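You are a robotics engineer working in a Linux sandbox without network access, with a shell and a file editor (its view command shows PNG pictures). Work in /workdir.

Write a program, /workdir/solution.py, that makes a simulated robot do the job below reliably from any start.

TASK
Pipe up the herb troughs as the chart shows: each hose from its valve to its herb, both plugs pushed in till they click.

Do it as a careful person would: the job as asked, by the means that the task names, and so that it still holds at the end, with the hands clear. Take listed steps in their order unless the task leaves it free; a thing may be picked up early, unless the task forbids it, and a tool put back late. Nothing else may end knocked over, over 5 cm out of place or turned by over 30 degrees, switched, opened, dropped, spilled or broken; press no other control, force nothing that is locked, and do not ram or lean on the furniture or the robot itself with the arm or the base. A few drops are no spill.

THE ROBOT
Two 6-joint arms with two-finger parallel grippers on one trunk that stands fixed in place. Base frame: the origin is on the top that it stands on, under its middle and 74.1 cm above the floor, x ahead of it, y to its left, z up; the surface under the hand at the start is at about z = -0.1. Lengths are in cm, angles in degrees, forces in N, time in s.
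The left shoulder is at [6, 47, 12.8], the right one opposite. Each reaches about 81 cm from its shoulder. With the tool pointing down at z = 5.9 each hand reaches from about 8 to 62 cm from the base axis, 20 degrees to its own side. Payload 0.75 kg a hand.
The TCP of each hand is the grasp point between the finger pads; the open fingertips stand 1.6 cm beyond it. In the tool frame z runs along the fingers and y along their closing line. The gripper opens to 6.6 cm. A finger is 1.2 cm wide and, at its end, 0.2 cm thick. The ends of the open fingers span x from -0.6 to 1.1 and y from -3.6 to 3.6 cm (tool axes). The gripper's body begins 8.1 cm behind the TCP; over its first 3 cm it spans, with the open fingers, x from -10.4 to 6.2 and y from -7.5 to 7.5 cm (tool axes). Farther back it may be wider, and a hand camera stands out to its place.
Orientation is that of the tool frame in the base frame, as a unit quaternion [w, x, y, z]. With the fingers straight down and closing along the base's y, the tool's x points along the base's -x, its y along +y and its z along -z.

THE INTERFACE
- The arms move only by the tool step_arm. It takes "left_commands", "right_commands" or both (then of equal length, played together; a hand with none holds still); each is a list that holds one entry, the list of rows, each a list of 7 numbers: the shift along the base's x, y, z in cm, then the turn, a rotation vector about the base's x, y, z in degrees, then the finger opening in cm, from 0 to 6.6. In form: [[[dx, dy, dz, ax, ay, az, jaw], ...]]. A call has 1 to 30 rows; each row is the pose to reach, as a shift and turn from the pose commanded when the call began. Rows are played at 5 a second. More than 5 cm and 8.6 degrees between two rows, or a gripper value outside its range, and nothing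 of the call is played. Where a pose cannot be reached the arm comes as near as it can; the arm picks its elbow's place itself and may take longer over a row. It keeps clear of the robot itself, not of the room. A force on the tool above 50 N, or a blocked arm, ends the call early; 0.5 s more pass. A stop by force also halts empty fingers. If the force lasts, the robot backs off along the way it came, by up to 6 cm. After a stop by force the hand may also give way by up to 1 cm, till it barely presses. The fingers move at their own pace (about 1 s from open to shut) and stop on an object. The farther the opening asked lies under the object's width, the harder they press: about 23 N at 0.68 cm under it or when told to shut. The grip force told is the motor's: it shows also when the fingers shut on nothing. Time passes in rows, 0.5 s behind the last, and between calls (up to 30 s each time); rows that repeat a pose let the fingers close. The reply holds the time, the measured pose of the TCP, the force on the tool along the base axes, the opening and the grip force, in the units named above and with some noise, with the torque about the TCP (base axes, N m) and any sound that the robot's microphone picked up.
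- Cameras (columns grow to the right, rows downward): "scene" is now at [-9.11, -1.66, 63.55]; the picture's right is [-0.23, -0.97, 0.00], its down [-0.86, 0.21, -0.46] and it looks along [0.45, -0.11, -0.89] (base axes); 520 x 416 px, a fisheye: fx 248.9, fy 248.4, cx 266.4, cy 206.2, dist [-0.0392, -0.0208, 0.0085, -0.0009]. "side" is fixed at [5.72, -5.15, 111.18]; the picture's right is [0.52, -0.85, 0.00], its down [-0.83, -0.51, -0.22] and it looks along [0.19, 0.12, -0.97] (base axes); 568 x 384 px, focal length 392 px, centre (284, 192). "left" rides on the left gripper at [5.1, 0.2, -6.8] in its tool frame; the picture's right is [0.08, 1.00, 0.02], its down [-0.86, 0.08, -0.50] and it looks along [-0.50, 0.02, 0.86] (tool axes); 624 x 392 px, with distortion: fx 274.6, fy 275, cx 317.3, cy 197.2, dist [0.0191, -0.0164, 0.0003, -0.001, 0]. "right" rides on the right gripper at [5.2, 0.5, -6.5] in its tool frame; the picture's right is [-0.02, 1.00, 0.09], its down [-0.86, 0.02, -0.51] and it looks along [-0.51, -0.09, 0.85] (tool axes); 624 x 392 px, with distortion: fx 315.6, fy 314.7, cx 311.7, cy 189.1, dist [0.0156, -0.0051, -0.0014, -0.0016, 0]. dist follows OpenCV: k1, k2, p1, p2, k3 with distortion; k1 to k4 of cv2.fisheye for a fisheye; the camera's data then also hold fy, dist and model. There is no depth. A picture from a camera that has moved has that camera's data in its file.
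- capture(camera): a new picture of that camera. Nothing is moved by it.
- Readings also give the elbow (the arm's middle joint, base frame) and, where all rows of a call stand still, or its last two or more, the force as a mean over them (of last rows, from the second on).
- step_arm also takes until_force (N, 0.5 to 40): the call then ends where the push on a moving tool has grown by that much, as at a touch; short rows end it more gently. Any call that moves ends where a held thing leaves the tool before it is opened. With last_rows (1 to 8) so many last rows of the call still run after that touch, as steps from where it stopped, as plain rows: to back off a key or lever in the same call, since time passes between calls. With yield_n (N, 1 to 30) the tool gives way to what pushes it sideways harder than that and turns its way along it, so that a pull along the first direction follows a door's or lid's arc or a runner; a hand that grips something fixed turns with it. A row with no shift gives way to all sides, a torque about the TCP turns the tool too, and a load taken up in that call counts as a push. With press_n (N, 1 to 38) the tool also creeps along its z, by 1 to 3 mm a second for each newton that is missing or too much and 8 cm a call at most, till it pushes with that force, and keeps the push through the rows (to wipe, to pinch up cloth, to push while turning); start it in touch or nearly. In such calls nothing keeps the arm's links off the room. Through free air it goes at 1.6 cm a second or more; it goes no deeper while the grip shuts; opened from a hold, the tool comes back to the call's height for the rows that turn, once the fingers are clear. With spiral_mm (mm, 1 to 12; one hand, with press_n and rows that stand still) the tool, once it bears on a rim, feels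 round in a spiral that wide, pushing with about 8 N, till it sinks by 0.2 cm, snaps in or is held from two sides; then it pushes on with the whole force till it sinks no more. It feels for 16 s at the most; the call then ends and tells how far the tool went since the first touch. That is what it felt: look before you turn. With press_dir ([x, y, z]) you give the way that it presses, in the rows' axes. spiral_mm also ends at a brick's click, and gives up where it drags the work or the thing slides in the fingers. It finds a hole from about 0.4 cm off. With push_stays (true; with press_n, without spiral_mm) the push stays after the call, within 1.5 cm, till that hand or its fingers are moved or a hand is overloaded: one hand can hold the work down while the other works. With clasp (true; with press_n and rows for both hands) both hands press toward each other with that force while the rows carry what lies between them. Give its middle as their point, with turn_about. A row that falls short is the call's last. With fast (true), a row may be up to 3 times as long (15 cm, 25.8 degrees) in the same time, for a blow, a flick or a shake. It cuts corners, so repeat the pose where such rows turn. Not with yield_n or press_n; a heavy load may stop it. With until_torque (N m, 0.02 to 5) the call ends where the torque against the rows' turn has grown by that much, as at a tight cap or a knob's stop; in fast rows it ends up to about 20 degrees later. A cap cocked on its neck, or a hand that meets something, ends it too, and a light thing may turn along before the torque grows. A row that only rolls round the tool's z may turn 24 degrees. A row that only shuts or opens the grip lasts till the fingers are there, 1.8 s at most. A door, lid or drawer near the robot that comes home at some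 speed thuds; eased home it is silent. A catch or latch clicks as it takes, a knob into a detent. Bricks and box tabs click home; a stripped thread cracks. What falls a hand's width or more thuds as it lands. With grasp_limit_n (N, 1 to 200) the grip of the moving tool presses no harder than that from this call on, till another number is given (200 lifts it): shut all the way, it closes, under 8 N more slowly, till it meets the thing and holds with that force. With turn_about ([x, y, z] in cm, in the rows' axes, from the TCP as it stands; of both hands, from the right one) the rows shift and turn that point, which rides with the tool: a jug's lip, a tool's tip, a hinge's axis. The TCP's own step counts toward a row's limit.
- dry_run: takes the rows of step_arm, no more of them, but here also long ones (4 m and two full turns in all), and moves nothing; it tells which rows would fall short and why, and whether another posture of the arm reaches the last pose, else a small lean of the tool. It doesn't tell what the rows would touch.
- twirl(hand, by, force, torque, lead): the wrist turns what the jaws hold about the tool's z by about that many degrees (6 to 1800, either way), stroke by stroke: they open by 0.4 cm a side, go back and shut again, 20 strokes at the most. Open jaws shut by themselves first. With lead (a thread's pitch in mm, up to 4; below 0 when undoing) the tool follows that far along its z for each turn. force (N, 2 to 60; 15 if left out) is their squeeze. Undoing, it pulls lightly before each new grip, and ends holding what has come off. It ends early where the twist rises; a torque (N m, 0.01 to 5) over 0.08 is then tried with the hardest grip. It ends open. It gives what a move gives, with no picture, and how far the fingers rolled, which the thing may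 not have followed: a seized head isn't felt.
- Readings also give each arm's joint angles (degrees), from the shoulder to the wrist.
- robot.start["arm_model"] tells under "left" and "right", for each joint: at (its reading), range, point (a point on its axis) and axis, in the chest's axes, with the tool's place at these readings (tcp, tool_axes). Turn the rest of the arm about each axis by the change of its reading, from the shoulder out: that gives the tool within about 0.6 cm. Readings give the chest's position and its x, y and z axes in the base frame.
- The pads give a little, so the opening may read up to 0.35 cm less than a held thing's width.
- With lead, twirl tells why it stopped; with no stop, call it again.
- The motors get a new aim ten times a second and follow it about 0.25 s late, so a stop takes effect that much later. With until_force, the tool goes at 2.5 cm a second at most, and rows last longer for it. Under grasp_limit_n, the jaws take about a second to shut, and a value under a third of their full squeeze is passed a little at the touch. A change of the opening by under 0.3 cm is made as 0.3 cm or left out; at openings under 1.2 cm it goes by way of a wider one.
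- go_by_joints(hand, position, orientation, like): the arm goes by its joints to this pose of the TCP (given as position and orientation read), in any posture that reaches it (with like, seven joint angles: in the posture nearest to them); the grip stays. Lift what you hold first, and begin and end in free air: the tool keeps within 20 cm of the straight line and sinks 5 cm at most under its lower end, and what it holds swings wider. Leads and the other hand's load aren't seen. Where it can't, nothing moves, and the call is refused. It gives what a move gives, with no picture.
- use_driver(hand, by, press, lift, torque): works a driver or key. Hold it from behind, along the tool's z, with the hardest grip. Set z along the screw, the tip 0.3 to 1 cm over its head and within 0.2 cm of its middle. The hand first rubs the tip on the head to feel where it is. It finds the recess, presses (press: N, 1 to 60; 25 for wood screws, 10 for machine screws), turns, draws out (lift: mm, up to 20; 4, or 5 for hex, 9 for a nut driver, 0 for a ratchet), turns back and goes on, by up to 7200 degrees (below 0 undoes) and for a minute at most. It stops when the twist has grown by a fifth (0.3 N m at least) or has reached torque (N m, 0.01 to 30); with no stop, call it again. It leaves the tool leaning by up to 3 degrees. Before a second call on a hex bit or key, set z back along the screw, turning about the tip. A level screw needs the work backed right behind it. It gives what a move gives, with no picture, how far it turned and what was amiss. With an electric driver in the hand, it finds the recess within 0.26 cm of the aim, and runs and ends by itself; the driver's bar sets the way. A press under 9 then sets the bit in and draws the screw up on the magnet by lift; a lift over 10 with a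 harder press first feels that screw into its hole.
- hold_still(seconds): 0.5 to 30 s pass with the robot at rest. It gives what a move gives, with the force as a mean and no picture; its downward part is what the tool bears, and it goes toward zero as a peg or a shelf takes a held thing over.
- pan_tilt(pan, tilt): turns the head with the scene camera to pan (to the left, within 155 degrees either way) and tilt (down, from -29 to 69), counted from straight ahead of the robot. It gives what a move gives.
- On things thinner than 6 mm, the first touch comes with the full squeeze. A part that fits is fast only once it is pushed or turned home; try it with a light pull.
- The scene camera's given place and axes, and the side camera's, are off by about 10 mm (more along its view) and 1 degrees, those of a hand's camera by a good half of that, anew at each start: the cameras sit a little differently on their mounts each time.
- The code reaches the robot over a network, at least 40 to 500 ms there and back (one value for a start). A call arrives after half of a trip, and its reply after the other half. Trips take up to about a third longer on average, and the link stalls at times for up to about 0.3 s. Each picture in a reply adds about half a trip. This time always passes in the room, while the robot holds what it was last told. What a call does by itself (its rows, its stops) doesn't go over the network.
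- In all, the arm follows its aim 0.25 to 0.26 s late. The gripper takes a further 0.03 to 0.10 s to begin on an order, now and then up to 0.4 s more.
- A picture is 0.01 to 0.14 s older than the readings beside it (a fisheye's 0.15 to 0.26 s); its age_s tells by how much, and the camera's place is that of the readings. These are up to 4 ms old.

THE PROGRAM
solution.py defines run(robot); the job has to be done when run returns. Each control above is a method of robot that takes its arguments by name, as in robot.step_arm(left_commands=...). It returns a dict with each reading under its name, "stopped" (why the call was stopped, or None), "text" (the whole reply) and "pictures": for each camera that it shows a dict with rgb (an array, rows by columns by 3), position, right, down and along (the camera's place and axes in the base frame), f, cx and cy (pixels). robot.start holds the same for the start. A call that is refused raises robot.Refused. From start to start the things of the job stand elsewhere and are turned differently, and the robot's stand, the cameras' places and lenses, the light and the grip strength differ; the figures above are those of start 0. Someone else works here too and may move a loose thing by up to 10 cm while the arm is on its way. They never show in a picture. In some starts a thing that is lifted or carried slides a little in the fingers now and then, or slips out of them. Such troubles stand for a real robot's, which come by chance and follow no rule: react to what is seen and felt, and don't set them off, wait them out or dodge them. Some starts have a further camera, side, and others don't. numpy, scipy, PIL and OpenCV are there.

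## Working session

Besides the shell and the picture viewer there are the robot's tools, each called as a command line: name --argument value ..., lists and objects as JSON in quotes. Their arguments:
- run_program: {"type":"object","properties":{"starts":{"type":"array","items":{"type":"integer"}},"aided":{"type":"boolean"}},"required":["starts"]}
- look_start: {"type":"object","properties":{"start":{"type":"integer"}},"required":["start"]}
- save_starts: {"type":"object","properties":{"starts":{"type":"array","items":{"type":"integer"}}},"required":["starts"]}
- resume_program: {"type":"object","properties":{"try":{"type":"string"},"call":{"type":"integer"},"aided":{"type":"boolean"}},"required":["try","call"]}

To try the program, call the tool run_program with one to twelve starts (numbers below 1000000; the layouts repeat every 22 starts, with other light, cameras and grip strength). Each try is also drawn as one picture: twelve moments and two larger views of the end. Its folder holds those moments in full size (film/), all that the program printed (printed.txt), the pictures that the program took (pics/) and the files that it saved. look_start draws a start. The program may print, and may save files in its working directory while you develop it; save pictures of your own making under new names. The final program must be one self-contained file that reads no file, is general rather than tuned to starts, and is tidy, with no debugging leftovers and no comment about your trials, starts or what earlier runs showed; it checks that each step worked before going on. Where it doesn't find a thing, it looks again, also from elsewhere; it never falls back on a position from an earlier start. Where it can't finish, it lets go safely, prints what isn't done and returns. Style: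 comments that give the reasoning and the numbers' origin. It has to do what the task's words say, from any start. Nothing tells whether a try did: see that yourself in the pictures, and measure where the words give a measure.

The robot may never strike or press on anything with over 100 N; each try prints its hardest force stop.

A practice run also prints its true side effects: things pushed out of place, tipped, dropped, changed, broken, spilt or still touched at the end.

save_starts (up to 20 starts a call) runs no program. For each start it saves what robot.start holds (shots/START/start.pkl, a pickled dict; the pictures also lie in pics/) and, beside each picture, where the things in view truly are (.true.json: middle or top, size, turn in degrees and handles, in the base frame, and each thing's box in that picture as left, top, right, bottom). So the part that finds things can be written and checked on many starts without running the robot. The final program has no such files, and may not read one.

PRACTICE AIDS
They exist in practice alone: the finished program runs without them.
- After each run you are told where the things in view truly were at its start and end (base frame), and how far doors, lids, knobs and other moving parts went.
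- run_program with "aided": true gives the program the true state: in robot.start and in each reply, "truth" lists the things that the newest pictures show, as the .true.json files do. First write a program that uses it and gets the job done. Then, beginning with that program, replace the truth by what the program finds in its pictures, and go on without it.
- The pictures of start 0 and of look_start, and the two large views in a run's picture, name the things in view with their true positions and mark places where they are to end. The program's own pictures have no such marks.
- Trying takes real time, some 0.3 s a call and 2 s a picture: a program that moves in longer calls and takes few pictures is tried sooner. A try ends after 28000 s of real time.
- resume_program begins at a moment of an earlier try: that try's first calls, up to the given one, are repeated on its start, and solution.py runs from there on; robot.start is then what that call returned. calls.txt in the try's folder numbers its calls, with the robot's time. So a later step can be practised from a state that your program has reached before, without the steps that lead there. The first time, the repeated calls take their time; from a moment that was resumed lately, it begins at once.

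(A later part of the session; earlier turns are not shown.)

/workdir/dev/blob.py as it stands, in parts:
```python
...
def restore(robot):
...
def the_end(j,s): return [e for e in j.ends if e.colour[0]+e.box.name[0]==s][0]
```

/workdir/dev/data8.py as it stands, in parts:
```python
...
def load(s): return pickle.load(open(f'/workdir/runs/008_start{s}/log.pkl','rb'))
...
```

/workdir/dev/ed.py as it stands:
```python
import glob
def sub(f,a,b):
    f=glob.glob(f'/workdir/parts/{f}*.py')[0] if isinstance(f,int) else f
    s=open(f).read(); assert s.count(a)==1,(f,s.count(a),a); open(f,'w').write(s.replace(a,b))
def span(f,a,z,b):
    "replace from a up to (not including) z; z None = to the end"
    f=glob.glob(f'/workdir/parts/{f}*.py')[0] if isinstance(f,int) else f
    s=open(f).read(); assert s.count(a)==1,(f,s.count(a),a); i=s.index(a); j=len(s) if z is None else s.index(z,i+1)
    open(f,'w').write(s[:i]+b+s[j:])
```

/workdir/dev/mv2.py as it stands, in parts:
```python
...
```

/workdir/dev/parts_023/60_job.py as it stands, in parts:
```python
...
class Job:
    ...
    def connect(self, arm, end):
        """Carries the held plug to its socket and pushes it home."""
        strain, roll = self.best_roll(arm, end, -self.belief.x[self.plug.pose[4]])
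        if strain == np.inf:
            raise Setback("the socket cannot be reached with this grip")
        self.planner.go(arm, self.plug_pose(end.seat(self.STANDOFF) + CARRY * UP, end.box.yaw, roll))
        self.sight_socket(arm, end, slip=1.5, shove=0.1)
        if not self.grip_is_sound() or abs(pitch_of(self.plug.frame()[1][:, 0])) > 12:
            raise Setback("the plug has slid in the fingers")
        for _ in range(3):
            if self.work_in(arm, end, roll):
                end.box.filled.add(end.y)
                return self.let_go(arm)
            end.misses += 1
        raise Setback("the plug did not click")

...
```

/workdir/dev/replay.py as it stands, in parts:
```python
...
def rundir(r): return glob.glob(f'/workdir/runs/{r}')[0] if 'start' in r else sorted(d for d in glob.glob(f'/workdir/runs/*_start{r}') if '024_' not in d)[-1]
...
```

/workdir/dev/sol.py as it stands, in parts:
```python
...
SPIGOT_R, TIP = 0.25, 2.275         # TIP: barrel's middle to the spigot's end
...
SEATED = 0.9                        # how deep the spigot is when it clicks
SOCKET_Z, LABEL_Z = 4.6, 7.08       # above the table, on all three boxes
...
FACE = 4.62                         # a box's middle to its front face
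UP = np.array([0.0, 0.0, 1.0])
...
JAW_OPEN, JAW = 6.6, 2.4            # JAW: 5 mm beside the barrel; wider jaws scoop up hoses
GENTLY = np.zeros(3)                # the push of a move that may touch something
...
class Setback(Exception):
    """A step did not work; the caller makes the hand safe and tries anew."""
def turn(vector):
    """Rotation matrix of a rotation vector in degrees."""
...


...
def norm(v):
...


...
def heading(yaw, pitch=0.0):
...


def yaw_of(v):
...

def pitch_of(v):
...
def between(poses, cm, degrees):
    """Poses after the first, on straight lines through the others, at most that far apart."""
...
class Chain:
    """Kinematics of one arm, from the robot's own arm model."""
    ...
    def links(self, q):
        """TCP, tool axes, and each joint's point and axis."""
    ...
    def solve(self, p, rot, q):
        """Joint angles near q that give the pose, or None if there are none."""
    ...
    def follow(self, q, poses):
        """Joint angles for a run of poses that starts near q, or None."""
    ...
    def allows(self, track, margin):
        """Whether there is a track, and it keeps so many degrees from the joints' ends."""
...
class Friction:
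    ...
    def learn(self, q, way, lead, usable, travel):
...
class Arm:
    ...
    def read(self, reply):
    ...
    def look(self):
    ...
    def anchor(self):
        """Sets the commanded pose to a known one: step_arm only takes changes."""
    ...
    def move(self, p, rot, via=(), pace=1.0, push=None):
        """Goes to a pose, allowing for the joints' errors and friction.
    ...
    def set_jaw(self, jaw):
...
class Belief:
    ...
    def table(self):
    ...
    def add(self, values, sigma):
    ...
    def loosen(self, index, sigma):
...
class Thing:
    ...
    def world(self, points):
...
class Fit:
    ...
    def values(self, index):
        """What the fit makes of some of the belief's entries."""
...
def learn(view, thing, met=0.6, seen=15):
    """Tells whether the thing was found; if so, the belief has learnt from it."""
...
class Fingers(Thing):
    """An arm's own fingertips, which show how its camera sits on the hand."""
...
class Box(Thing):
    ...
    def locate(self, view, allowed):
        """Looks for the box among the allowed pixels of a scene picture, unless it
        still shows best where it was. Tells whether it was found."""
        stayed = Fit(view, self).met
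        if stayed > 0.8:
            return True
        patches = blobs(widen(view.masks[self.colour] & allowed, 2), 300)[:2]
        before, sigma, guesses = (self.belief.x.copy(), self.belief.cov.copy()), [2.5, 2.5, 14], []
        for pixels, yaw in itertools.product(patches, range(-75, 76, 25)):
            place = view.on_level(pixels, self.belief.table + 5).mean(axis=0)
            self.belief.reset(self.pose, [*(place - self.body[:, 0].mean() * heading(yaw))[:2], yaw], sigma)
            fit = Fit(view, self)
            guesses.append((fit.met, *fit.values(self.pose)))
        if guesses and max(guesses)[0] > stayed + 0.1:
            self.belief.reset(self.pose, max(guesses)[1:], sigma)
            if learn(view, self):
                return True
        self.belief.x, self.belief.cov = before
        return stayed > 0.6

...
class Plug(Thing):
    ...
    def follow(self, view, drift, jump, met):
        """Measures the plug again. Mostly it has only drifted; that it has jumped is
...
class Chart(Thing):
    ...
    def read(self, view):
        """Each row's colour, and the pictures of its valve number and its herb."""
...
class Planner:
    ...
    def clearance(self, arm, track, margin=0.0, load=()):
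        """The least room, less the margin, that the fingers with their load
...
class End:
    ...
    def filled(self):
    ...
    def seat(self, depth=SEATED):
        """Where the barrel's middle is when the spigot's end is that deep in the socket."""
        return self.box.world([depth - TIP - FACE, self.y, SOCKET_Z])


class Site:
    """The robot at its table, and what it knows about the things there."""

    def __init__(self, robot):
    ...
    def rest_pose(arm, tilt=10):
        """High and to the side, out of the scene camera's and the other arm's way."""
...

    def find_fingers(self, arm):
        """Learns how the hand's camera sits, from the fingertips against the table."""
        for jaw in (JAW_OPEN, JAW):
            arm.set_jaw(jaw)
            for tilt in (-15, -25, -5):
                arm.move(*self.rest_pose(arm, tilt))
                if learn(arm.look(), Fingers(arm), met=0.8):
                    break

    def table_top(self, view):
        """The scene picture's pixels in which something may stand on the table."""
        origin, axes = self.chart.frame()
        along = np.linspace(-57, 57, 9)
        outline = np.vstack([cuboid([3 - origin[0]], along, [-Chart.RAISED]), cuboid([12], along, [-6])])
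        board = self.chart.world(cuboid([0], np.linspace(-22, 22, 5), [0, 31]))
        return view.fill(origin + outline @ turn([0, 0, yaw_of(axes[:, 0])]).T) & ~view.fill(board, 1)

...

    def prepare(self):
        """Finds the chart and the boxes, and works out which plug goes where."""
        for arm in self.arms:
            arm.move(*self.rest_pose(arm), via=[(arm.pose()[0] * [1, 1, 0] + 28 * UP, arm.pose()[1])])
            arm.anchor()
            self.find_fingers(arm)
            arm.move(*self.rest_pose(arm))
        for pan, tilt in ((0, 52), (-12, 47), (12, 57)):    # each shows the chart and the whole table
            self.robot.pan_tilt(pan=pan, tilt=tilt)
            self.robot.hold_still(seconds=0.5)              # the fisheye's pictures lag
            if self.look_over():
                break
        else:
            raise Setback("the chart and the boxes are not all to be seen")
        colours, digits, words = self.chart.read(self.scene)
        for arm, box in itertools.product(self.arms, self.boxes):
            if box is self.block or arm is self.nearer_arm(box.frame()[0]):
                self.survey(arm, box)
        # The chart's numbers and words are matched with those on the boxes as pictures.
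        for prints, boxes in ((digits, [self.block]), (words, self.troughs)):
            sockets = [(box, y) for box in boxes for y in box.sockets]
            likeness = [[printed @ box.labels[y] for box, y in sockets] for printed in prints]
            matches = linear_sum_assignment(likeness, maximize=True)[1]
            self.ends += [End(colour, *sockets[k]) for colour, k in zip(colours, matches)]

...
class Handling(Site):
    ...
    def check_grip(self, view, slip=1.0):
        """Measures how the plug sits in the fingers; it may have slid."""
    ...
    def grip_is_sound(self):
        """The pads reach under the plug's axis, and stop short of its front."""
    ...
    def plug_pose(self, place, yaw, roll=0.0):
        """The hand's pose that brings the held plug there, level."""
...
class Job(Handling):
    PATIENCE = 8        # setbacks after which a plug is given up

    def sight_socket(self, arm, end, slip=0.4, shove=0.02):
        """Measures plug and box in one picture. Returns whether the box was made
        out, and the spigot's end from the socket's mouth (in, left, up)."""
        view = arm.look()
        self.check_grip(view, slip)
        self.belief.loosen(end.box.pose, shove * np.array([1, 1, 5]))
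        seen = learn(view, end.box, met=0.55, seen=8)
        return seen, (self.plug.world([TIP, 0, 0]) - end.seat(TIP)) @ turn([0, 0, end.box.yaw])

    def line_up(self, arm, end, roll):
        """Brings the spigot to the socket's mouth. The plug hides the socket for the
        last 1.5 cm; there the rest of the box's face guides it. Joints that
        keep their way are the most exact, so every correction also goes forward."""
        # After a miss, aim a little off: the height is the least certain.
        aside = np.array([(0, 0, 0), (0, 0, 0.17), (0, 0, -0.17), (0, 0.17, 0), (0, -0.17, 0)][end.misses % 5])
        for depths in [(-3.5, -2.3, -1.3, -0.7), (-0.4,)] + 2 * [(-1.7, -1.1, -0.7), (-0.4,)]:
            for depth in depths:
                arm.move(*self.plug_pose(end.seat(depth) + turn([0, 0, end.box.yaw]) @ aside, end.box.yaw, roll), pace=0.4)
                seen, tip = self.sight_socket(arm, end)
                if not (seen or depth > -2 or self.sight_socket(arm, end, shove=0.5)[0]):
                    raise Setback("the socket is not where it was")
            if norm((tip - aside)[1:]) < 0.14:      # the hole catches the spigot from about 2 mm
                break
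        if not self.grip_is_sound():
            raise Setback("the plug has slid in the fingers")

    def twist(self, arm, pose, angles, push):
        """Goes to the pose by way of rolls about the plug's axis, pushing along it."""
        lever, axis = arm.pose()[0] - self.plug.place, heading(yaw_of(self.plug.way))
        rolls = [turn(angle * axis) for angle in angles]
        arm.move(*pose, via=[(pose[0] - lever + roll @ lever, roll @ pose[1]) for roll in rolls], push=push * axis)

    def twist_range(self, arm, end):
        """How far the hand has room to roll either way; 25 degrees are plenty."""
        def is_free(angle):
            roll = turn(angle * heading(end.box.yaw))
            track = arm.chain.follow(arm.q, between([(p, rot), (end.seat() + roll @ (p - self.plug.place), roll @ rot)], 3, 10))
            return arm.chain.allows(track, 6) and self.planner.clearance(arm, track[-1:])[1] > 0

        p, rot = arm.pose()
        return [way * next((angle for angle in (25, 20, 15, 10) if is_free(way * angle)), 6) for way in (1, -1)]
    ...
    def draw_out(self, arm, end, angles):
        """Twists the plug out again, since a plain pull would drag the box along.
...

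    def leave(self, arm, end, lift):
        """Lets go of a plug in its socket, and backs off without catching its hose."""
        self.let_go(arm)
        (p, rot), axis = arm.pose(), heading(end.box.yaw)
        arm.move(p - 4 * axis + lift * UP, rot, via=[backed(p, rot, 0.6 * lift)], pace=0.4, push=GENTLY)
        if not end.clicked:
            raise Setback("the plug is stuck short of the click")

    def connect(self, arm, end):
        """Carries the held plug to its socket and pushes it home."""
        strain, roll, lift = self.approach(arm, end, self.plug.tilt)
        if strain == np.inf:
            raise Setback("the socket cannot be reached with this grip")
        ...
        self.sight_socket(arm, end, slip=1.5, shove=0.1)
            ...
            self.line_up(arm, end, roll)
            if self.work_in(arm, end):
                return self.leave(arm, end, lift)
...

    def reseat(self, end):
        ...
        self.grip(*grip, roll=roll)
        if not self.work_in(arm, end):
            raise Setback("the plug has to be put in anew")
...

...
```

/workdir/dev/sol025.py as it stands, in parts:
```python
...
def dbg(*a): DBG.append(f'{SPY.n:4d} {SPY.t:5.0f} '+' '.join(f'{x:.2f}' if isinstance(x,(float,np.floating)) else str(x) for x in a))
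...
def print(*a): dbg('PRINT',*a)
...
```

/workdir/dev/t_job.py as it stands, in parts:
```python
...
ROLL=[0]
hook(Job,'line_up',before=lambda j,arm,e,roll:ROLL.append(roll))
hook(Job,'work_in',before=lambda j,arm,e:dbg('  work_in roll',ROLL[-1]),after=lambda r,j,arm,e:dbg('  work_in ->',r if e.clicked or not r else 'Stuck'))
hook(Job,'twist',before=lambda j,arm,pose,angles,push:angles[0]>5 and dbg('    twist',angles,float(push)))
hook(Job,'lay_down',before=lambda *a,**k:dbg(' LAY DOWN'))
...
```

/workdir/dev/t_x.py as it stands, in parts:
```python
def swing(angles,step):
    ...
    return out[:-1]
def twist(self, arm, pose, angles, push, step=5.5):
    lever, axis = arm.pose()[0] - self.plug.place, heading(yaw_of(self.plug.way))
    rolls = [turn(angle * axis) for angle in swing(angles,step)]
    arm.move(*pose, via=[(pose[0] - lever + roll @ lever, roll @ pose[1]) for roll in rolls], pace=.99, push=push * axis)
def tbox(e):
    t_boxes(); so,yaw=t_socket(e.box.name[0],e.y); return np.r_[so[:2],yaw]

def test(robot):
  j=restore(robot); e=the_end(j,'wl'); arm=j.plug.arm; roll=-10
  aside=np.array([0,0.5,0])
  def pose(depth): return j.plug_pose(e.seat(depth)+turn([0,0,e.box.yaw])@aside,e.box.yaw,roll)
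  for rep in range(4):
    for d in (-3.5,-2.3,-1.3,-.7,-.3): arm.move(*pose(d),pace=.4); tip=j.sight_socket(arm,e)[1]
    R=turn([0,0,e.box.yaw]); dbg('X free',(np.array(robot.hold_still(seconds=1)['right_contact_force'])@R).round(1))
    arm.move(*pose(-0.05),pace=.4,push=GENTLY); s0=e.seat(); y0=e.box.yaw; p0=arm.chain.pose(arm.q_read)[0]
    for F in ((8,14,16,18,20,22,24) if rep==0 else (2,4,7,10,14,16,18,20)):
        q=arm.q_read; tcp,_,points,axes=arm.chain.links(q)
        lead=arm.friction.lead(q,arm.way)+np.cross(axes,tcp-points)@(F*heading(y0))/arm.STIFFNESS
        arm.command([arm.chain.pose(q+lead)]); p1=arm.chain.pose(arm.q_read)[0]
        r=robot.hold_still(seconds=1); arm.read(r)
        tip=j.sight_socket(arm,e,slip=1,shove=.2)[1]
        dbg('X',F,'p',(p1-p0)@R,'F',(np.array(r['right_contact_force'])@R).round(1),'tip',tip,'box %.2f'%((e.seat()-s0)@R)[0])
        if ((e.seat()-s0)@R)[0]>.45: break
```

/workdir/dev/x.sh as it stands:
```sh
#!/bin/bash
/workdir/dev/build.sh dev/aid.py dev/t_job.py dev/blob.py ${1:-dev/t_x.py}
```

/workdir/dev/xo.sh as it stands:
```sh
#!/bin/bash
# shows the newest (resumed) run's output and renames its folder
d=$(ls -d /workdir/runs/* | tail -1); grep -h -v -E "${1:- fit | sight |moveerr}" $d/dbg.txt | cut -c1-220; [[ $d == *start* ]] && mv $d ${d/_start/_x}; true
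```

```bash
cd /workdir && cat dev/stiff.py; grep -l "1.2,1.2,1.2,2.5" runs/*/solution.py
```

```text
import sys,pickle; sys.path.insert(0,'/workdir/dev')
from sol import *
np.set_printoptions(suppress=True,linewidth=200,precision=2)
def replay(f):
    D=pickle.load(open(f+'/log.pkl','rb'))
    class R: start=D['start']
    out={}
    for n in('left','right'):
        A=Arm(R,n); X=[]
        for e in D['log']:
            if e['call']=='step_arm' and n+'_commands' in e['kw']:
                r=np.array(e['kw'][n+'_commands'][0][-1]); A.aim=(A.aim[0]+r[:3],turn(r[3:6])@A.aim[1]); A.read(e['o'])
                qc=A.chain.solve(*A.aim,A.q); t,_,P,ax=A.chain.links(A.q)
                if qc is None: continue
                X.append((qc-A.q,np.cross(ax,t-P)/100,ax,A.force,np.array(e['o'][n+'_moment']),A.friction.terms(A.q,np.ones(6))[:,2]))
        out[n]=X[1:]
    return out
if __name__=='__main__':
  for f in sys.argv[1:]:
    for n,X in replay(f).items():
      for w in (0,.03,.1,1):
        M=[];Y=[]
        for dq,Jv,Jw,F,T,load in X:
            J=np.c_[Jv,w*Jw]; G=np.linalg.solve(J.T@J+1e-4*np.eye(6),J.T)[:3]
            M.append(np.c_[-G*dq,G[:,1:3]*load[1:3],G[:,:5]]); Y.append(F)
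        M=np.vstack(M);Y=np.concatenate(Y); c=np.linalg.lstsq(M,Y,rcond=1e-6)[0]
        if w in(0,1): print(n[0],w,c[:6],(M@c-Y).std().round(2),Y.std().round(1))
runs/014_start46/solution.py
```

```bash
cd /workdir && cat > dev/kfit.py <<'E'
import sys; sys.path.insert(0,'/workdir/dev')
from replay import *; from sol import *
np.set_printoptions(precision=0,suppress=True)
for r in sys.argv[1:]:
    D=pickle.load(open(rundir(r)+'/log.pkl','rb'))
    for a in('left','right'):
        ch=Chain(D['start']['arm_model'][a],np.array(D['start']['chest position'])); aim=None; M=[];Y=[]
        for e in D['log']:
            o=e.get('o',{})
            if e['call']=='go_by_joints' and e['kw']['hand']==a:
                w,x,y,z=e['kw']['orientation']; aim=np.array(e['kw']['position']),Rotation.from_quat([x,y,z,w]).as_matrix()
            if e['call']=='step_arm' and a+'_commands' in e['kw'] and aim:
                row=np.array(e['kw'][a+'_commands'][0][-1]); aim=aim[0]+row[:3],turn(row[3:6])@aim[1]
                if o.get('stopped') or any('out of' in k for k in o): aim=None; continue
                w,x,y,z=o[a+'_orientation']; q=ch.solve(np.array(o[a+'_position']),Rotation.from_quat([x,y,z,w]).as_matrix(),np.array(o[a+'_joint angles'])[Chain.JOINTS])
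                qc=ch.solve(*aim,q)
                if qc is None: continue
                tcp,_,P,A=ch.links(q); J=np.c_[np.cross(A,tcp-P)/100,A]; load=np.cross(A,P[5]-P)[:,2]/50
                M.append([]); Y.append(o[a+'_contact_force'])
                for w in (0,1):
                    G=np.linalg.pinv(J[:,:3+3*w])[:3]; M[-1].append(np.c_[-G*(qc-q),G[:,1:3]*load[1:3],G[:,:5]])
        Y=np.concatenate(Y); out=[]
        for w in (0,1):
            X=np.vstack([m[w] for m in M]); c=np.linalg.lstsq(X,Y,rcond=1e-6)[0]; out+=[100*c[:5],(X@c-Y).std().round(2)]
        print(r,a,*out)
E
python3 dev/kfit.py 014_start46 025_start28 025_start39
```

```text
014_start46 left [311. 368. 350. 501. 186.] 3.29 [ 246.  227.  154. -181.   -3.] 4.47
014_start46 right [  5.   8. -21. -12.   0.] 0.0 [ 2.  1. -0. 18. -0.] 0.0
025_start28 left [198. 173. 724. 394. 398.] 2.54 [160. 191. 224. -45. -46.] 2.1
025_start28 right [453. 199. 918. 578. 522.] 3.33 [220. 205. 254.  35. -97.] 2.42
025_start39 left [203. 224. 360. 242. 409.] 4.37 [ 139.  204.   81.  -67. -118.] 4.36
025_start39 right [264. 198. 449. 150. 226.] 3.33 [138. 196. 131.  20.   7.] 2.99
```

```bash
cd /workdir && python3 dev/state.py 025_start39 283 && cp dev/blob.py dev/blob_39_283.py && python3 - <<'E'
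s=open('dev/t_x1.py').read()
s=s[:s.index('def twist')]+'''
def twist(self, arm, pose, angles, push, step=5.5):
    p=arm.pose()[0]
    lever, axis = p - self.plug.place, heading(yaw_of(self.plug.way))
    rolls = [turn(angle * axis) for angle in swing(angles,step)]
    arm.move(*pose, via=[(at - lever + roll @ lever, roll @ pose[1]) for at,roll in zip(np.linspace(p,pose[0],len(rolls)),rolls)], pace=.99, push=push * axis)
def trial(j,arm,e,roll,angles,step,F,adv,n=8):
    aside=np.array([0,0,.08])
    def pose(depth): return j.plug_pose(e.seat(depth)+turn([0,0,e.box.yaw])@aside,e.box.yaw,roll)
    for d in (-2.3,-1.3,-.7,-.3): arm.move(*pose(d),pace=.4); tip=j.sight_socket(arm,e)[1]
    arm.move(*pose(0.05),pace=.4,push=GENTLY); s0=e.seat(); y0=e.box.yaw; o=f'{angles} s{step} F{F} adv{adv}:'
    for k in range(n+1):
        tip=j.sight_socket(arm,e,slip=1,shove=.1+adv/2)[1]; o+=f' {100*tip[0]:.0f}/{100*(e.seat()-s0)@heading(y0):.0f}'
        if tip[0]>.55 or k==n or norm(e.seat()-s0)>1.8: break
        twist(j,arm,pose(tip[0]+adv),np.array(angles)*(-1)**k,F,step)
    dbg('X',o,'| side %.2f yaw %.1f pitch %.1f'%((e.seat()-s0)@heading(y0+90),e.box.yaw-y0,pitch_of(j.plug.way)),tip)
    arm.move(*j.plug_pose(j.plug.place+s0-e.seat(),y0,roll),pace=.1,push=-2*heading(y0))
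    tip=j.sight_socket(arm,e,slip=1,shove=1)[1]; dbg('X back',tip,(e.seat()-s0)@heading(y0))
    j.draw_out(arm,e,(15,-15))
def test(robot):
    j=restore(robot); e=the_end(j,'wl'); arm=j.plug.arm
    for v in [((22,-22),5.5,1.5,.6),((22,-22),5.5,1.5,.3),((22,-22),5.5,0,.5),((8,-8,8,-8),5.5,1.5,.3),((22,-22),5.5,1.5,.15)]: trial(j,arm,e,-10,*v)
'''
open('dev/t_x.py','w').write(s)
E
dev/x.sh
```

```text
ok ('white', 'right')
```

resume_program --try "025_start39" --call 283 --aided true

```text
start 39: the program ran to its end; ended at 761 s after 171 calls; force stops 0; side effects: drip white hose b is still touched; picture: runs/031_start39/film.png
truly, at the start (base frame, cm): drip hose with red plugs middle [28.3, 36.8, 0.2]; red hose plug middle [39.4, 34.3, 0.5], turned -131.0 degrees; red hose plug middle [37.7, 28.3, 0.5], turned -112.0 degrees; drip hose with blue plugs middle [30.4, 14.7, 0.2]; blue hose plug middle [37.2, 26.1, 0.5], turned -58.0 degrees; blue hose plug middle [44.6, 12.9, 0.5], turned -77.0 degrees; drip hose with yellow plugs middle [26.6, -2.3, 0.2]; yellow hose plug middle [34.9, 7.6, 0.5], turned -64.0 degrees; yellow hose plug middle [39.4, -1.8, 0.5], turned -64.0 degrees; drip hose with white plugs middle [20.5, -4.3, 0.3]; white hose plug middle [32.9, -1.2, 0.6], turned -98.0 degrees; white hose plug middle [30.9, -12.6, 0.5], turned -108.0 degrees; drip hose with orange plugs middle [18.2, -15.5, 0.2]; orange hose plug middle [29.6, -15.2, 0.5], turned -119.0 degrees; orange hose plug middle [28.9, -23.4, 0.5], turned -104.0 degrees; long herb trough middle [44.3, -24.7, 6.3], turned -88.0 degrees
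truly, at the end (base frame, cm): drip hose with red plugs middle [28.3, 36.8, 0.2]; red hose plug middle [39.4, 34.3, 0.5], turned -131.0 degrees; red hose plug middle [37.7, 28.3, 0.5], turned -112.0 degrees; drip hose with blue plugs middle [30.4, 14.7, 0.2]; blue hose plug middle [37.2, 26.1, 0.5], turned -58.0 degrees; blue hose plug middle [44.6, 12.9, 0.5], turned -77.0 degrees; drip hose with yellow plugs middle [26.6, -2.3, 0.2]; yellow hose plug middle [34.9, 7.6, 0.5], turned -64.0 degrees; yellow hose plug middle [39.4, -1.8, 0.5], turned -64.0 degrees; drip hose with white plugs middle [28.1, -16.7, 1.2]; white hose plug middle [34.0, -3.1, 0.6], turned -44.0 degrees; white hose plug middle [42.2, -22.1, 3.8], turned -99.0 degrees; drip hose with orange plugs middle [44.6, -16.5, 1.1]; orange hose plug middle [58.7, -15.3, 1.1], turned -169.0 degrees; orange hose plug middle [45.5, -30.3, 4.3], turned -97.0 degrees; long herb trough middle [52.0, -23.4, 6.3], turned -95.0 degrees
```

```bash
cd /workdir && dev/xo.sh ' fit | sight |moveerr|twist'
```

```text
  22   457 X (22, -22) s5.5 F1.5 adv0.6: -10/3 -1/53 -5/105 -3/150 2/200 | side 0.75 yaw -3.3 pitch 1.6 [0.02 0.05 0.13]
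  24   460 X back [-2.11 -0.59 -0.18] 2.04
  60   538 X (22, -22) s5.5 F1.5 adv0.3: -9/-1 -3/10 -6/31 1/45 -1/67 -5/82 -0/101 -1/125 1/140 | side 0.31 yaw -1.0 pitch 0.1 [ 0.01 -0.    0.13]
  62   541 X back [-1.65 -0.33 -0.08] 1.40
  92   603 X (22, -22) s5.5 F0 adv0.5: -6/5 -5/32 -3/57 -2/87 -1/117 -2/152 -1/183 | side 0.67 yaw -2.2 pitch 0.1 [-0.01  0.01  0.08]
  94   606 X back [-2.02 -0.64 -0.17] 1.83
 127   673 X (8, -8, 8, -8) s5.5 F1.5 adv0.3: -4/3 4/30 4/62 3/94 6/117 4/140 -1/169 6/195 | side 0.45 yaw -0.1 pitch -0.5 [0.06 0.03 0.11]
 129   675 X back [-2.1  -0.42 -0.14] 2.00
 165   753 X (22, -22) s5.5 F1.5 adv0.15: -8/1 -2/12 7/20 11/30 14/43 14/54 32/58 37/62 41/63 | side 0.16 yaw 2.8 pitch -0.2 [0.41 0.01 0.13]
 167   755 X back [0.25 0.03 0.14] 0.23
 171   761 END cpu 13.38 pics 69
```

```bash
cd /workdir && python3 - <<'E'
import sys; sys.path.insert(0,'dev')
from ed import *
sub(40,"            guesses.append((fit.met, *fit.values(self.pose)))","""            if abs(fit.values(self.pose)[2]) < 88:      # from afar its back looks like its front
                guesses.append((fit.met, *fit.values(self.pose)))""")
sub(60,'''    def prepare(self):
        """Finds the chart and the boxes, and works out which plug goes where."""
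        for arm in self.arms:
            arm.move(*self.rest_pose(arm), via=[(arm.pose()[0] * [1, 1, 0] + 28 * UP, arm.pose()[1])])
            arm.anchor()
            self.find_fingers(arm)
            arm.move(*self.rest_pose(arm))
''','''    def prepare(self):
        """Finds the chart and the boxes, and works out which plug goes where."""
        for arm in self.arms:
            if self.scene is None:
                self.find_fingers(arm)
''')
span(60,"    def find_fingers","    def table_top",'''    def find_fingers(self, arm):
        """Swings the arm aside above all things, and learns how its camera sits,
        from the fingertips against the table."""
        arm.move(*self.rest_pose(arm), via=[(arm.pose()[0] * [1, 1, 0] + 28 * UP, arm.pose()[1])])
        arm.anchor()
        for jaw in (JAW_OPEN, JAW):
            arm.set_jaw(jaw)
            for tilt in (-15, -25, -5):
                arm.move(*self.rest_pose(arm, tilt))
                if learn(arm.look(), Fingers(arm), met=0.8):
                    break
        arm.move(*self.rest_pose(arm))

''')
span(60,"    def sight_socket","    def leave(",'''    def sight_socket(self, arm, end, slip=0.4, shove=0.02):
        """Measures plug and box in one picture; the box may have been shoved by so
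        many cm. Returns whether it was made out, and the spigot's end from the
        socket's mouth (in, left, up)."""
        view = arm.look()
        self.check_grip(view, slip)
        self.belief.loosen(end.box.pose, shove * np.array([1, 1, 5]))
        seen = learn(view, end.box, met=0.55, seen=8)
        return seen, (self.plug.world([TIP, 0, 0]) - end.seat(TIP)) @ turn([0, 0, end.box.yaw]) - self.SIGHT_ERROR

    def tip_pose(self, end, tip, roll):
        """The hand's pose that brings the spigot's end there, pointing into the socket."""
        return self.plug_pose(end.seat(0) + turn([0, 0, end.box.yaw]) @ (tip + self.SIGHT_ERROR), end.box.yaw, roll)

    def line_up(self, arm, end, roll):
        """Brings the spigot to the socket's mouth. The plug hides the socket for the
        last 1.5 cm; there the rest of the box's face guides it. Joints that
        keep their way are the most exact, so every correction also goes forward."""
        for depths in [(-3.5, -2.3, -1.3, -0.7), (-0.4,)] + 2 * [(-1.7, -1.1, -0.7), (-0.4,)]:
            for depth in depths:
                arm.move(*self.tip_pose(end, end.aim(depth), roll), pace=0.4)
                seen, tip = self.sight_socket(arm, end)
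                if not (seen or depth > -2 or self.sight_socket(arm, end, shove=0.5)[0]):
                    raise Setback("the socket is not where it was")
            if norm((tip - end.aim(0))[1:]) < 0.14:     # the mouth is a funnel that catches from about 2 mm
                break
        if not self.grip_is_sound():
            raise Setback("the plug has slid in the fingers")
        arm.move(*self.tip_pose(end, end.aim(-0.05), roll), pace=0.4, push=GENTLY)

    def twist(self, arm, pose, angles, push):
        """Rolls the hand about the plug's axis, to the angles in turn and back to the
        pose, pushing along the axis. The strokes ease in and out, to shake the box less."""
        lever, axis, via = arm.pose()[0] - self.plug.place, heading(yaw_of(self.plug.way)), []
        for first, last in zip([0, *angles], [*angles, 0]):
            for phase in np.linspace(0, np.pi, 3 + int(abs(last - first) / 3.7))[1:]:
                roll = turn((first + (last - first) * (1 - np.cos(phase)) / 2) * axis)
                via.append((pose[0] - lever + roll @ lever, roll @ pose[1]))
        arm.move(*pose, via=via[:-1], pace=0.95, push=push * axis)

    def twist_range(self, arm, end):
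        """How far the hand has room to roll either way; 22 degrees are plenty."""
        def is_free(angle):
            roll = turn(angle * heading(end.box.yaw))
            track = arm.chain.follow(arm.q, between([(p, rot), (end.seat() + roll @ (p - self.plug.place), roll @ rot)], 3, 10))
            return arm.chain.allows(track, 6) and self.planner.clearance(arm, track[-1:])[1] > 0

        p, rot = arm.pose()
        return [way * next((angle for angle in (22, 18, 14, 10) if is_free(way * angle)), 6) for way in (1, -1)]

    def press_home(self, arm, end, roll, angles):
        """Twists the plug to and fro under a light push until it clicks; tells whether it did.

        A straight push takes about 15 N. A box may give way at half of that, and
        once it has slid by half a centimetre it goes on sliding at 3 N; the other
        hand cannot reach the troughs to hold them. Twisted, the plug creeps in at
        2 to 5 N. So the push grows only while the plug sticks and the box stands.
        """
        push, deepest, hand = 2.0, -1.0, arm.pose()[0]
        seat = first_seat = end.seat()
        for step in range(45):
            seen, tip = self.sight_socket(arm, end, slip=1.0, shove=0.04 + 0.5 * norm(arm.pose()[0] - hand))
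            inside, shoved, hand = tip[0] > 0.1, norm(end.seat() - first_seat), arm.pose()[0]
            missed = norm(tip[1:]) > 0.4 or not inside and (push > (5.5 if tip[0] > -0.1 else 3.5) or shoved > 0.8)
            if missed or shoved > 2.0 or tip[0] > SEATED + 0.3 or tip[0] > SEATED - 0.1 and push > 7:
                break
            if (end.seat() - seat) @ heading(end.box.yaw) > 0.17:
                push, seat = max(push - 1.5, 1.5), end.seat()
            elif tip[0] < deepest + 0.03:
                push += 0.5 if push < 4 else 0.3
            deepest = max(deepest, tip[0])
            # Once the socket holds the spigot's end, the hand lines up with that, or it would wedge it.
            aim = tip + [0.05, 0, 0] if inside else end.aim(0.1)
            strokes = np.tile(angles if inside else np.clip(angles, -8, 8), 1 + (np.ptp(angles) < 25 or not inside))
            self.twist(arm, self.tip_pose(end, aim, roll), strokes[::(-1) ** step], push)
            if arm.heard_click:
                break
        return arm.heard_click

    def draw_out(self, arm, end, angles):
        """Twists the plug out again, since a plain pull would drag the box along.
        Returns how deep it still is."""
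        p = arm.pose()[0]
        for _ in range(12):
            depth = self.sight_socket(arm, end, slip=1.0, shove=0.1 + 0.5 * norm(arm.pose()[0] - p))[1][0]
            (p, rot), axis = arm.pose(), heading(end.box.yaw)
            if depth < 0.1:
                arm.move(p - 3 * axis, rot, pace=0.3, push=GENTLY)
                return depth - 3
            self.twist(arm, (p - 0.05 * axis, rot), angles, -2.5)
        return depth

    def work_in(self, arm, end, roll):
        """Works the lined-up plug in. Tells whether it is in the socket now, clicked or stuck."""
        angles, depth = self.twist_range(arm, end), 0.0
        arm.heard_click = False
        try:
            # Should a click go unheard, the plug is deep and withstands a pull.
            depth = SEATED if self.press_home(arm, end, roll, angles) else self.draw_out(arm, end, angles)
            end.clicked = depth > SEATED - 0.2
        except Setback as setback:      # leave it, rather than drag the box about by it
            print(f"{end}: {setback}")
            depth = (self.plug.place - end.seat(0.2)) @ heading(end.box.yaw)
            end.clicked = arm.heard_click
        if end.clicked or depth > 0:
            end.box.filled.add(end.y)
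        else:
            end.box.filled.discard(end.y)
        return end.filled

''')
sub(60,"            if self.work_in(arm, end):","            if self.work_in(arm, end, roll):")
sub(60,"        if not self.work_in(arm, end):","        if not self.work_in(arm, end, roll):")
sub(60,"    PATIENCE = 8        # setbacks after which a plug is given up\n","    PATIENCE = 8        # setbacks after which a plug is given up\n    SIGHT_ERROR = 0.08 * UP     # a spigot in its socket is measured that much above it\n")
sub(60,'''        return self.box.world([depth - TIP - FACE, self.y, SOCKET_Z])
''','''        return self.box.world([depth - TIP - FACE, self.y, SOCKET_Z])

    def aim(self, depth):
        """Where to steer the spigot's end (in, left, up); after a miss, a little off."""
        return np.r_[depth, [(0, 0), (0, 0.15), (0, -0.15), (0.15, 0), (-0.15, 0)][self.misses % 5]]
''')
s=open('dev/t_job.py').read()
s=s.replace("before=lambda j,arm,e:dbg('  work_in roll',ROLL[-1]),after=lambda r,j,arm,e:","before=lambda j,arm,e,ro:dbg('  work_in roll',ro),after=lambda r,j,arm,e,ro:").replace("angles[0]>5 and dbg","dbg")
open('dev/t_job.py','w').write(s)
E
python3 dev/state.py 025_start39 124; cat > dev/t_x.py <<'E'
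def test(robot):
    j=restore(robot); e=the_end(j,'ov'); arm=j.plug.arm
    j.line_up(arm,e,40); j.work_in(arm,e,40)
E
dev/x.sh
```

```text
ok ('orange', 'right')
```

resume_program --try "025_start39" --call 124 --aided true

```text
start 39: the program ran to its end; ended at 218 s after 22 calls; force stops 0; side effects: drip orange hose a is still touched; picture: runs/032_start39/film.png
truly, at the start (base frame, cm): drip hose with red plugs middle [28.3, 36.8, 0.2]; red hose plug middle [39.4, 34.3, 0.5], turned -131.0 degrees; red hose plug middle [37.7, 28.3, 0.5], turned -112.0 degrees; drip hose with blue plugs middle [30.4, 14.7, 0.2]; blue hose plug middle [37.2, 26.1, 0.5], turned -58.0 degrees; blue hose plug middle [44.6, 12.9, 0.5], turned -77.0 degrees; drip hose with yellow plugs middle [26.6, -2.3, 0.2]; yellow hose plug middle [34.9, 7.6, 0.5], turned -64.0 degrees; yellow hose plug middle [39.4, -1.8, 0.5], turned -64.0 degrees; drip hose with white plugs middle [20.5, -4.3, 0.3]; white hose plug middle [32.9, -1.2, 0.6], turned -98.0 degrees; white hose plug middle [30.9, -12.6, 0.5], turned -108.0 degrees; drip hose with orange plugs middle [18.2, -15.5, 0.2]; orange hose plug middle [29.6, -15.2, 0.5], turned -119.0 degrees; orange hose plug middle [28.9, -23.4, 0.5], turned -104.0 degrees; long herb trough middle [44.3, -24.7, 6.3], turned -88.0 degrees
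truly, at the end (base frame, cm): drip hose with red plugs middle [28.3, 36.8, 0.2]; red hose plug middle [39.4, 34.3, 0.5], turned -131.0 degrees; red hose plug middle [37.7, 28.3, 0.5], turned -112.0 degrees; drip hose with blue plugs middle [30.4, 14.7, 0.2]; blue hose plug middle [37.2, 26.1, 0.5], turned -58.0 degrees; blue hose plug middle [44.6, 12.9, 0.5], turned -77.0 degrees; drip hose with yellow plugs middle [26.6, -2.3, 0.2]; yellow hose plug middle [34.9, 7.6, 0.5], turned -64.0 degrees; yellow hose plug middle [39.4, -1.8, 0.5], turned -64.0 degrees; drip hose with white plugs middle [20.6, -4.4, 0.3]; white hose plug middle [32.9, -1.1, 0.6], turned -99.0 degrees; white hose plug middle [31.2, -12.2, 0.5], turned -105.0 degrees; drip hose with orange plugs middle [37.9, -14.0, 3.5]; orange hose plug middle [48.5, 0.1, 4.4], turned -134.0 degrees; valve block middle [58.5, 0.8, 4.5], turned -134.0 degrees; long herb trough middle [44.3, -24.7, 6.3], turned -88.0 degrees
```

```bash
cd /workdir && python3 dev/mv2.py 999 39; dev/xo.sh ' fit |moveerr'
```

```text
39
  v 1:58.5,0.8,4.5,-44,0
  s 1:52.4,24.2,6.1,-20,0
  l 11:44.3,-24.7,6.3,2,0
   2   179     sight [-3.46  0.19 -0.11]  true [-3.68  0.27 -0.12] yaw -1 pitch 0
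   4   181     sight [-2.47 -0.07 -0.47]  true [-2.62  0.04 -0.42] yaw -1 pitch 0
   6   182     sight [-1.36  0.06 -0.06]  true [-1.49  0.2  -0.02] yaw 0 pitch 0
   8   184     sight [-0.76 -0.04 -0.02]  true [-0.93  0.05 -0.02] yaw 0 pitch 0
   9   185   work_in roll 40
  10   185     sight [-0.15  0.05  0.09]  true [-0.29  0.11  0.08] yaw 0 pitch 0
  10   185     twist [ 8 -8  8 -8] 2.00
  13   193     sight [ 0.01 -0.06  0.02]  true [-0.01  0.1   0.04] yaw 0 pitch -1
  13   193     twist [-8  8 -8  8] 2.00
  16   201     sight [-0.06 -0.04  0.06]  true [-0.01  0.1   0.04] yaw 0 pitch -1
  16   201     twist [ 8 -8  8 -8] 2.50
  19   209     sight [ 0.03 -0.12  0.02]  true [-0.01  0.    0.04] yaw 1 pitch -1
  19   209     twist [-8  8 -8  8] 3.00
  22   218     sight [ 0.14 -0.03  0.01]  true [0.06 0.03 0.04] yaw 0 pitch -1
  22   218     twist [ 10 -22] 3.00
  22   218 PRINT the orange plug at the valve block: a pose is out of the right arm's reach
  22   218   work_in -> False
  22   218 END cpu 1.49 pics 9
```

```bash
cd /workdir && wc -l parts/*.py && ls dev runs | head -150
```

```text
  101 parts/10_base.py
  230 parts/20_arm.py
  347 parts/30_view.py
  337 parts/40_things.py
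  135 parts/50_plan.py
  733 parts/60_job.py
 1883 total
dev:
aid.py
an1.py
an_col.py
b.sh
ba.pkl
ba.py
base0.py
base1.py
blob.py
blob_39_283.py
build.sh
bx.py
cal_box.py
cal_finger.py
cal_fp.py
calib8.py
cam0.py
collect.py
collect2.py
crop.py
d.sh
data8.py
devlog.py
dry.pkl
ed.py
fake.py
fits.pkl
ins.py
kfit.py
lay.py
lay2.py
layouts.pkl
mont.py
multi.sh
mv.py
mv2.py
o_box.py
o_dry.py
o_ins.py
o_plan.py
o_plugfit.py
o_reach.py
o_route.py
o_top.py
o_trace.py
parts_023
parts_025
pic.py
plugs.pkl
replay.py
scenes.py
sight.pkl
slide.py
sol.py
sol025.py
state.py
stiff.py
sum.py
t_ctl.py
t_dry.py
t_hand.py
t_ins.py
t_ins2.py
t_ins3.py
t_job.py
t_k.py
t_x.py
t_x1.py
top22.pkl
top24.pkl
top28.pkl
top33.pkl
top35.pkl
top39.pkl
tr.py
truths.py
x.py
x.sh
xo.sh

runs:
002_start1
004_start1
005_start1
005_start3
006_start1
007_start1
008_start0
008_start11
008_start13
008_start17
008_start2
008_start4
008_start6
008_start9
009_start2
010_start2
011_start2
011_start24
011_start46
012_start2
013_start24
013_start46
014_start46
015_start24
015_start46
015_start68
016_start24
017_start24
018_start24
018_start46
019_start24
019_start90
020_start24
021_start24
021_start26
021_start28
021_start31
022_start24
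022_start31
023_start22
023_start28
023_start31
023_start33
023_start35
023_start39
024_start22
025_start22
025_start28
025_start39
026_x39
027_x39
028_x39
029_x39
030_x39
031_x39
032_x39
```

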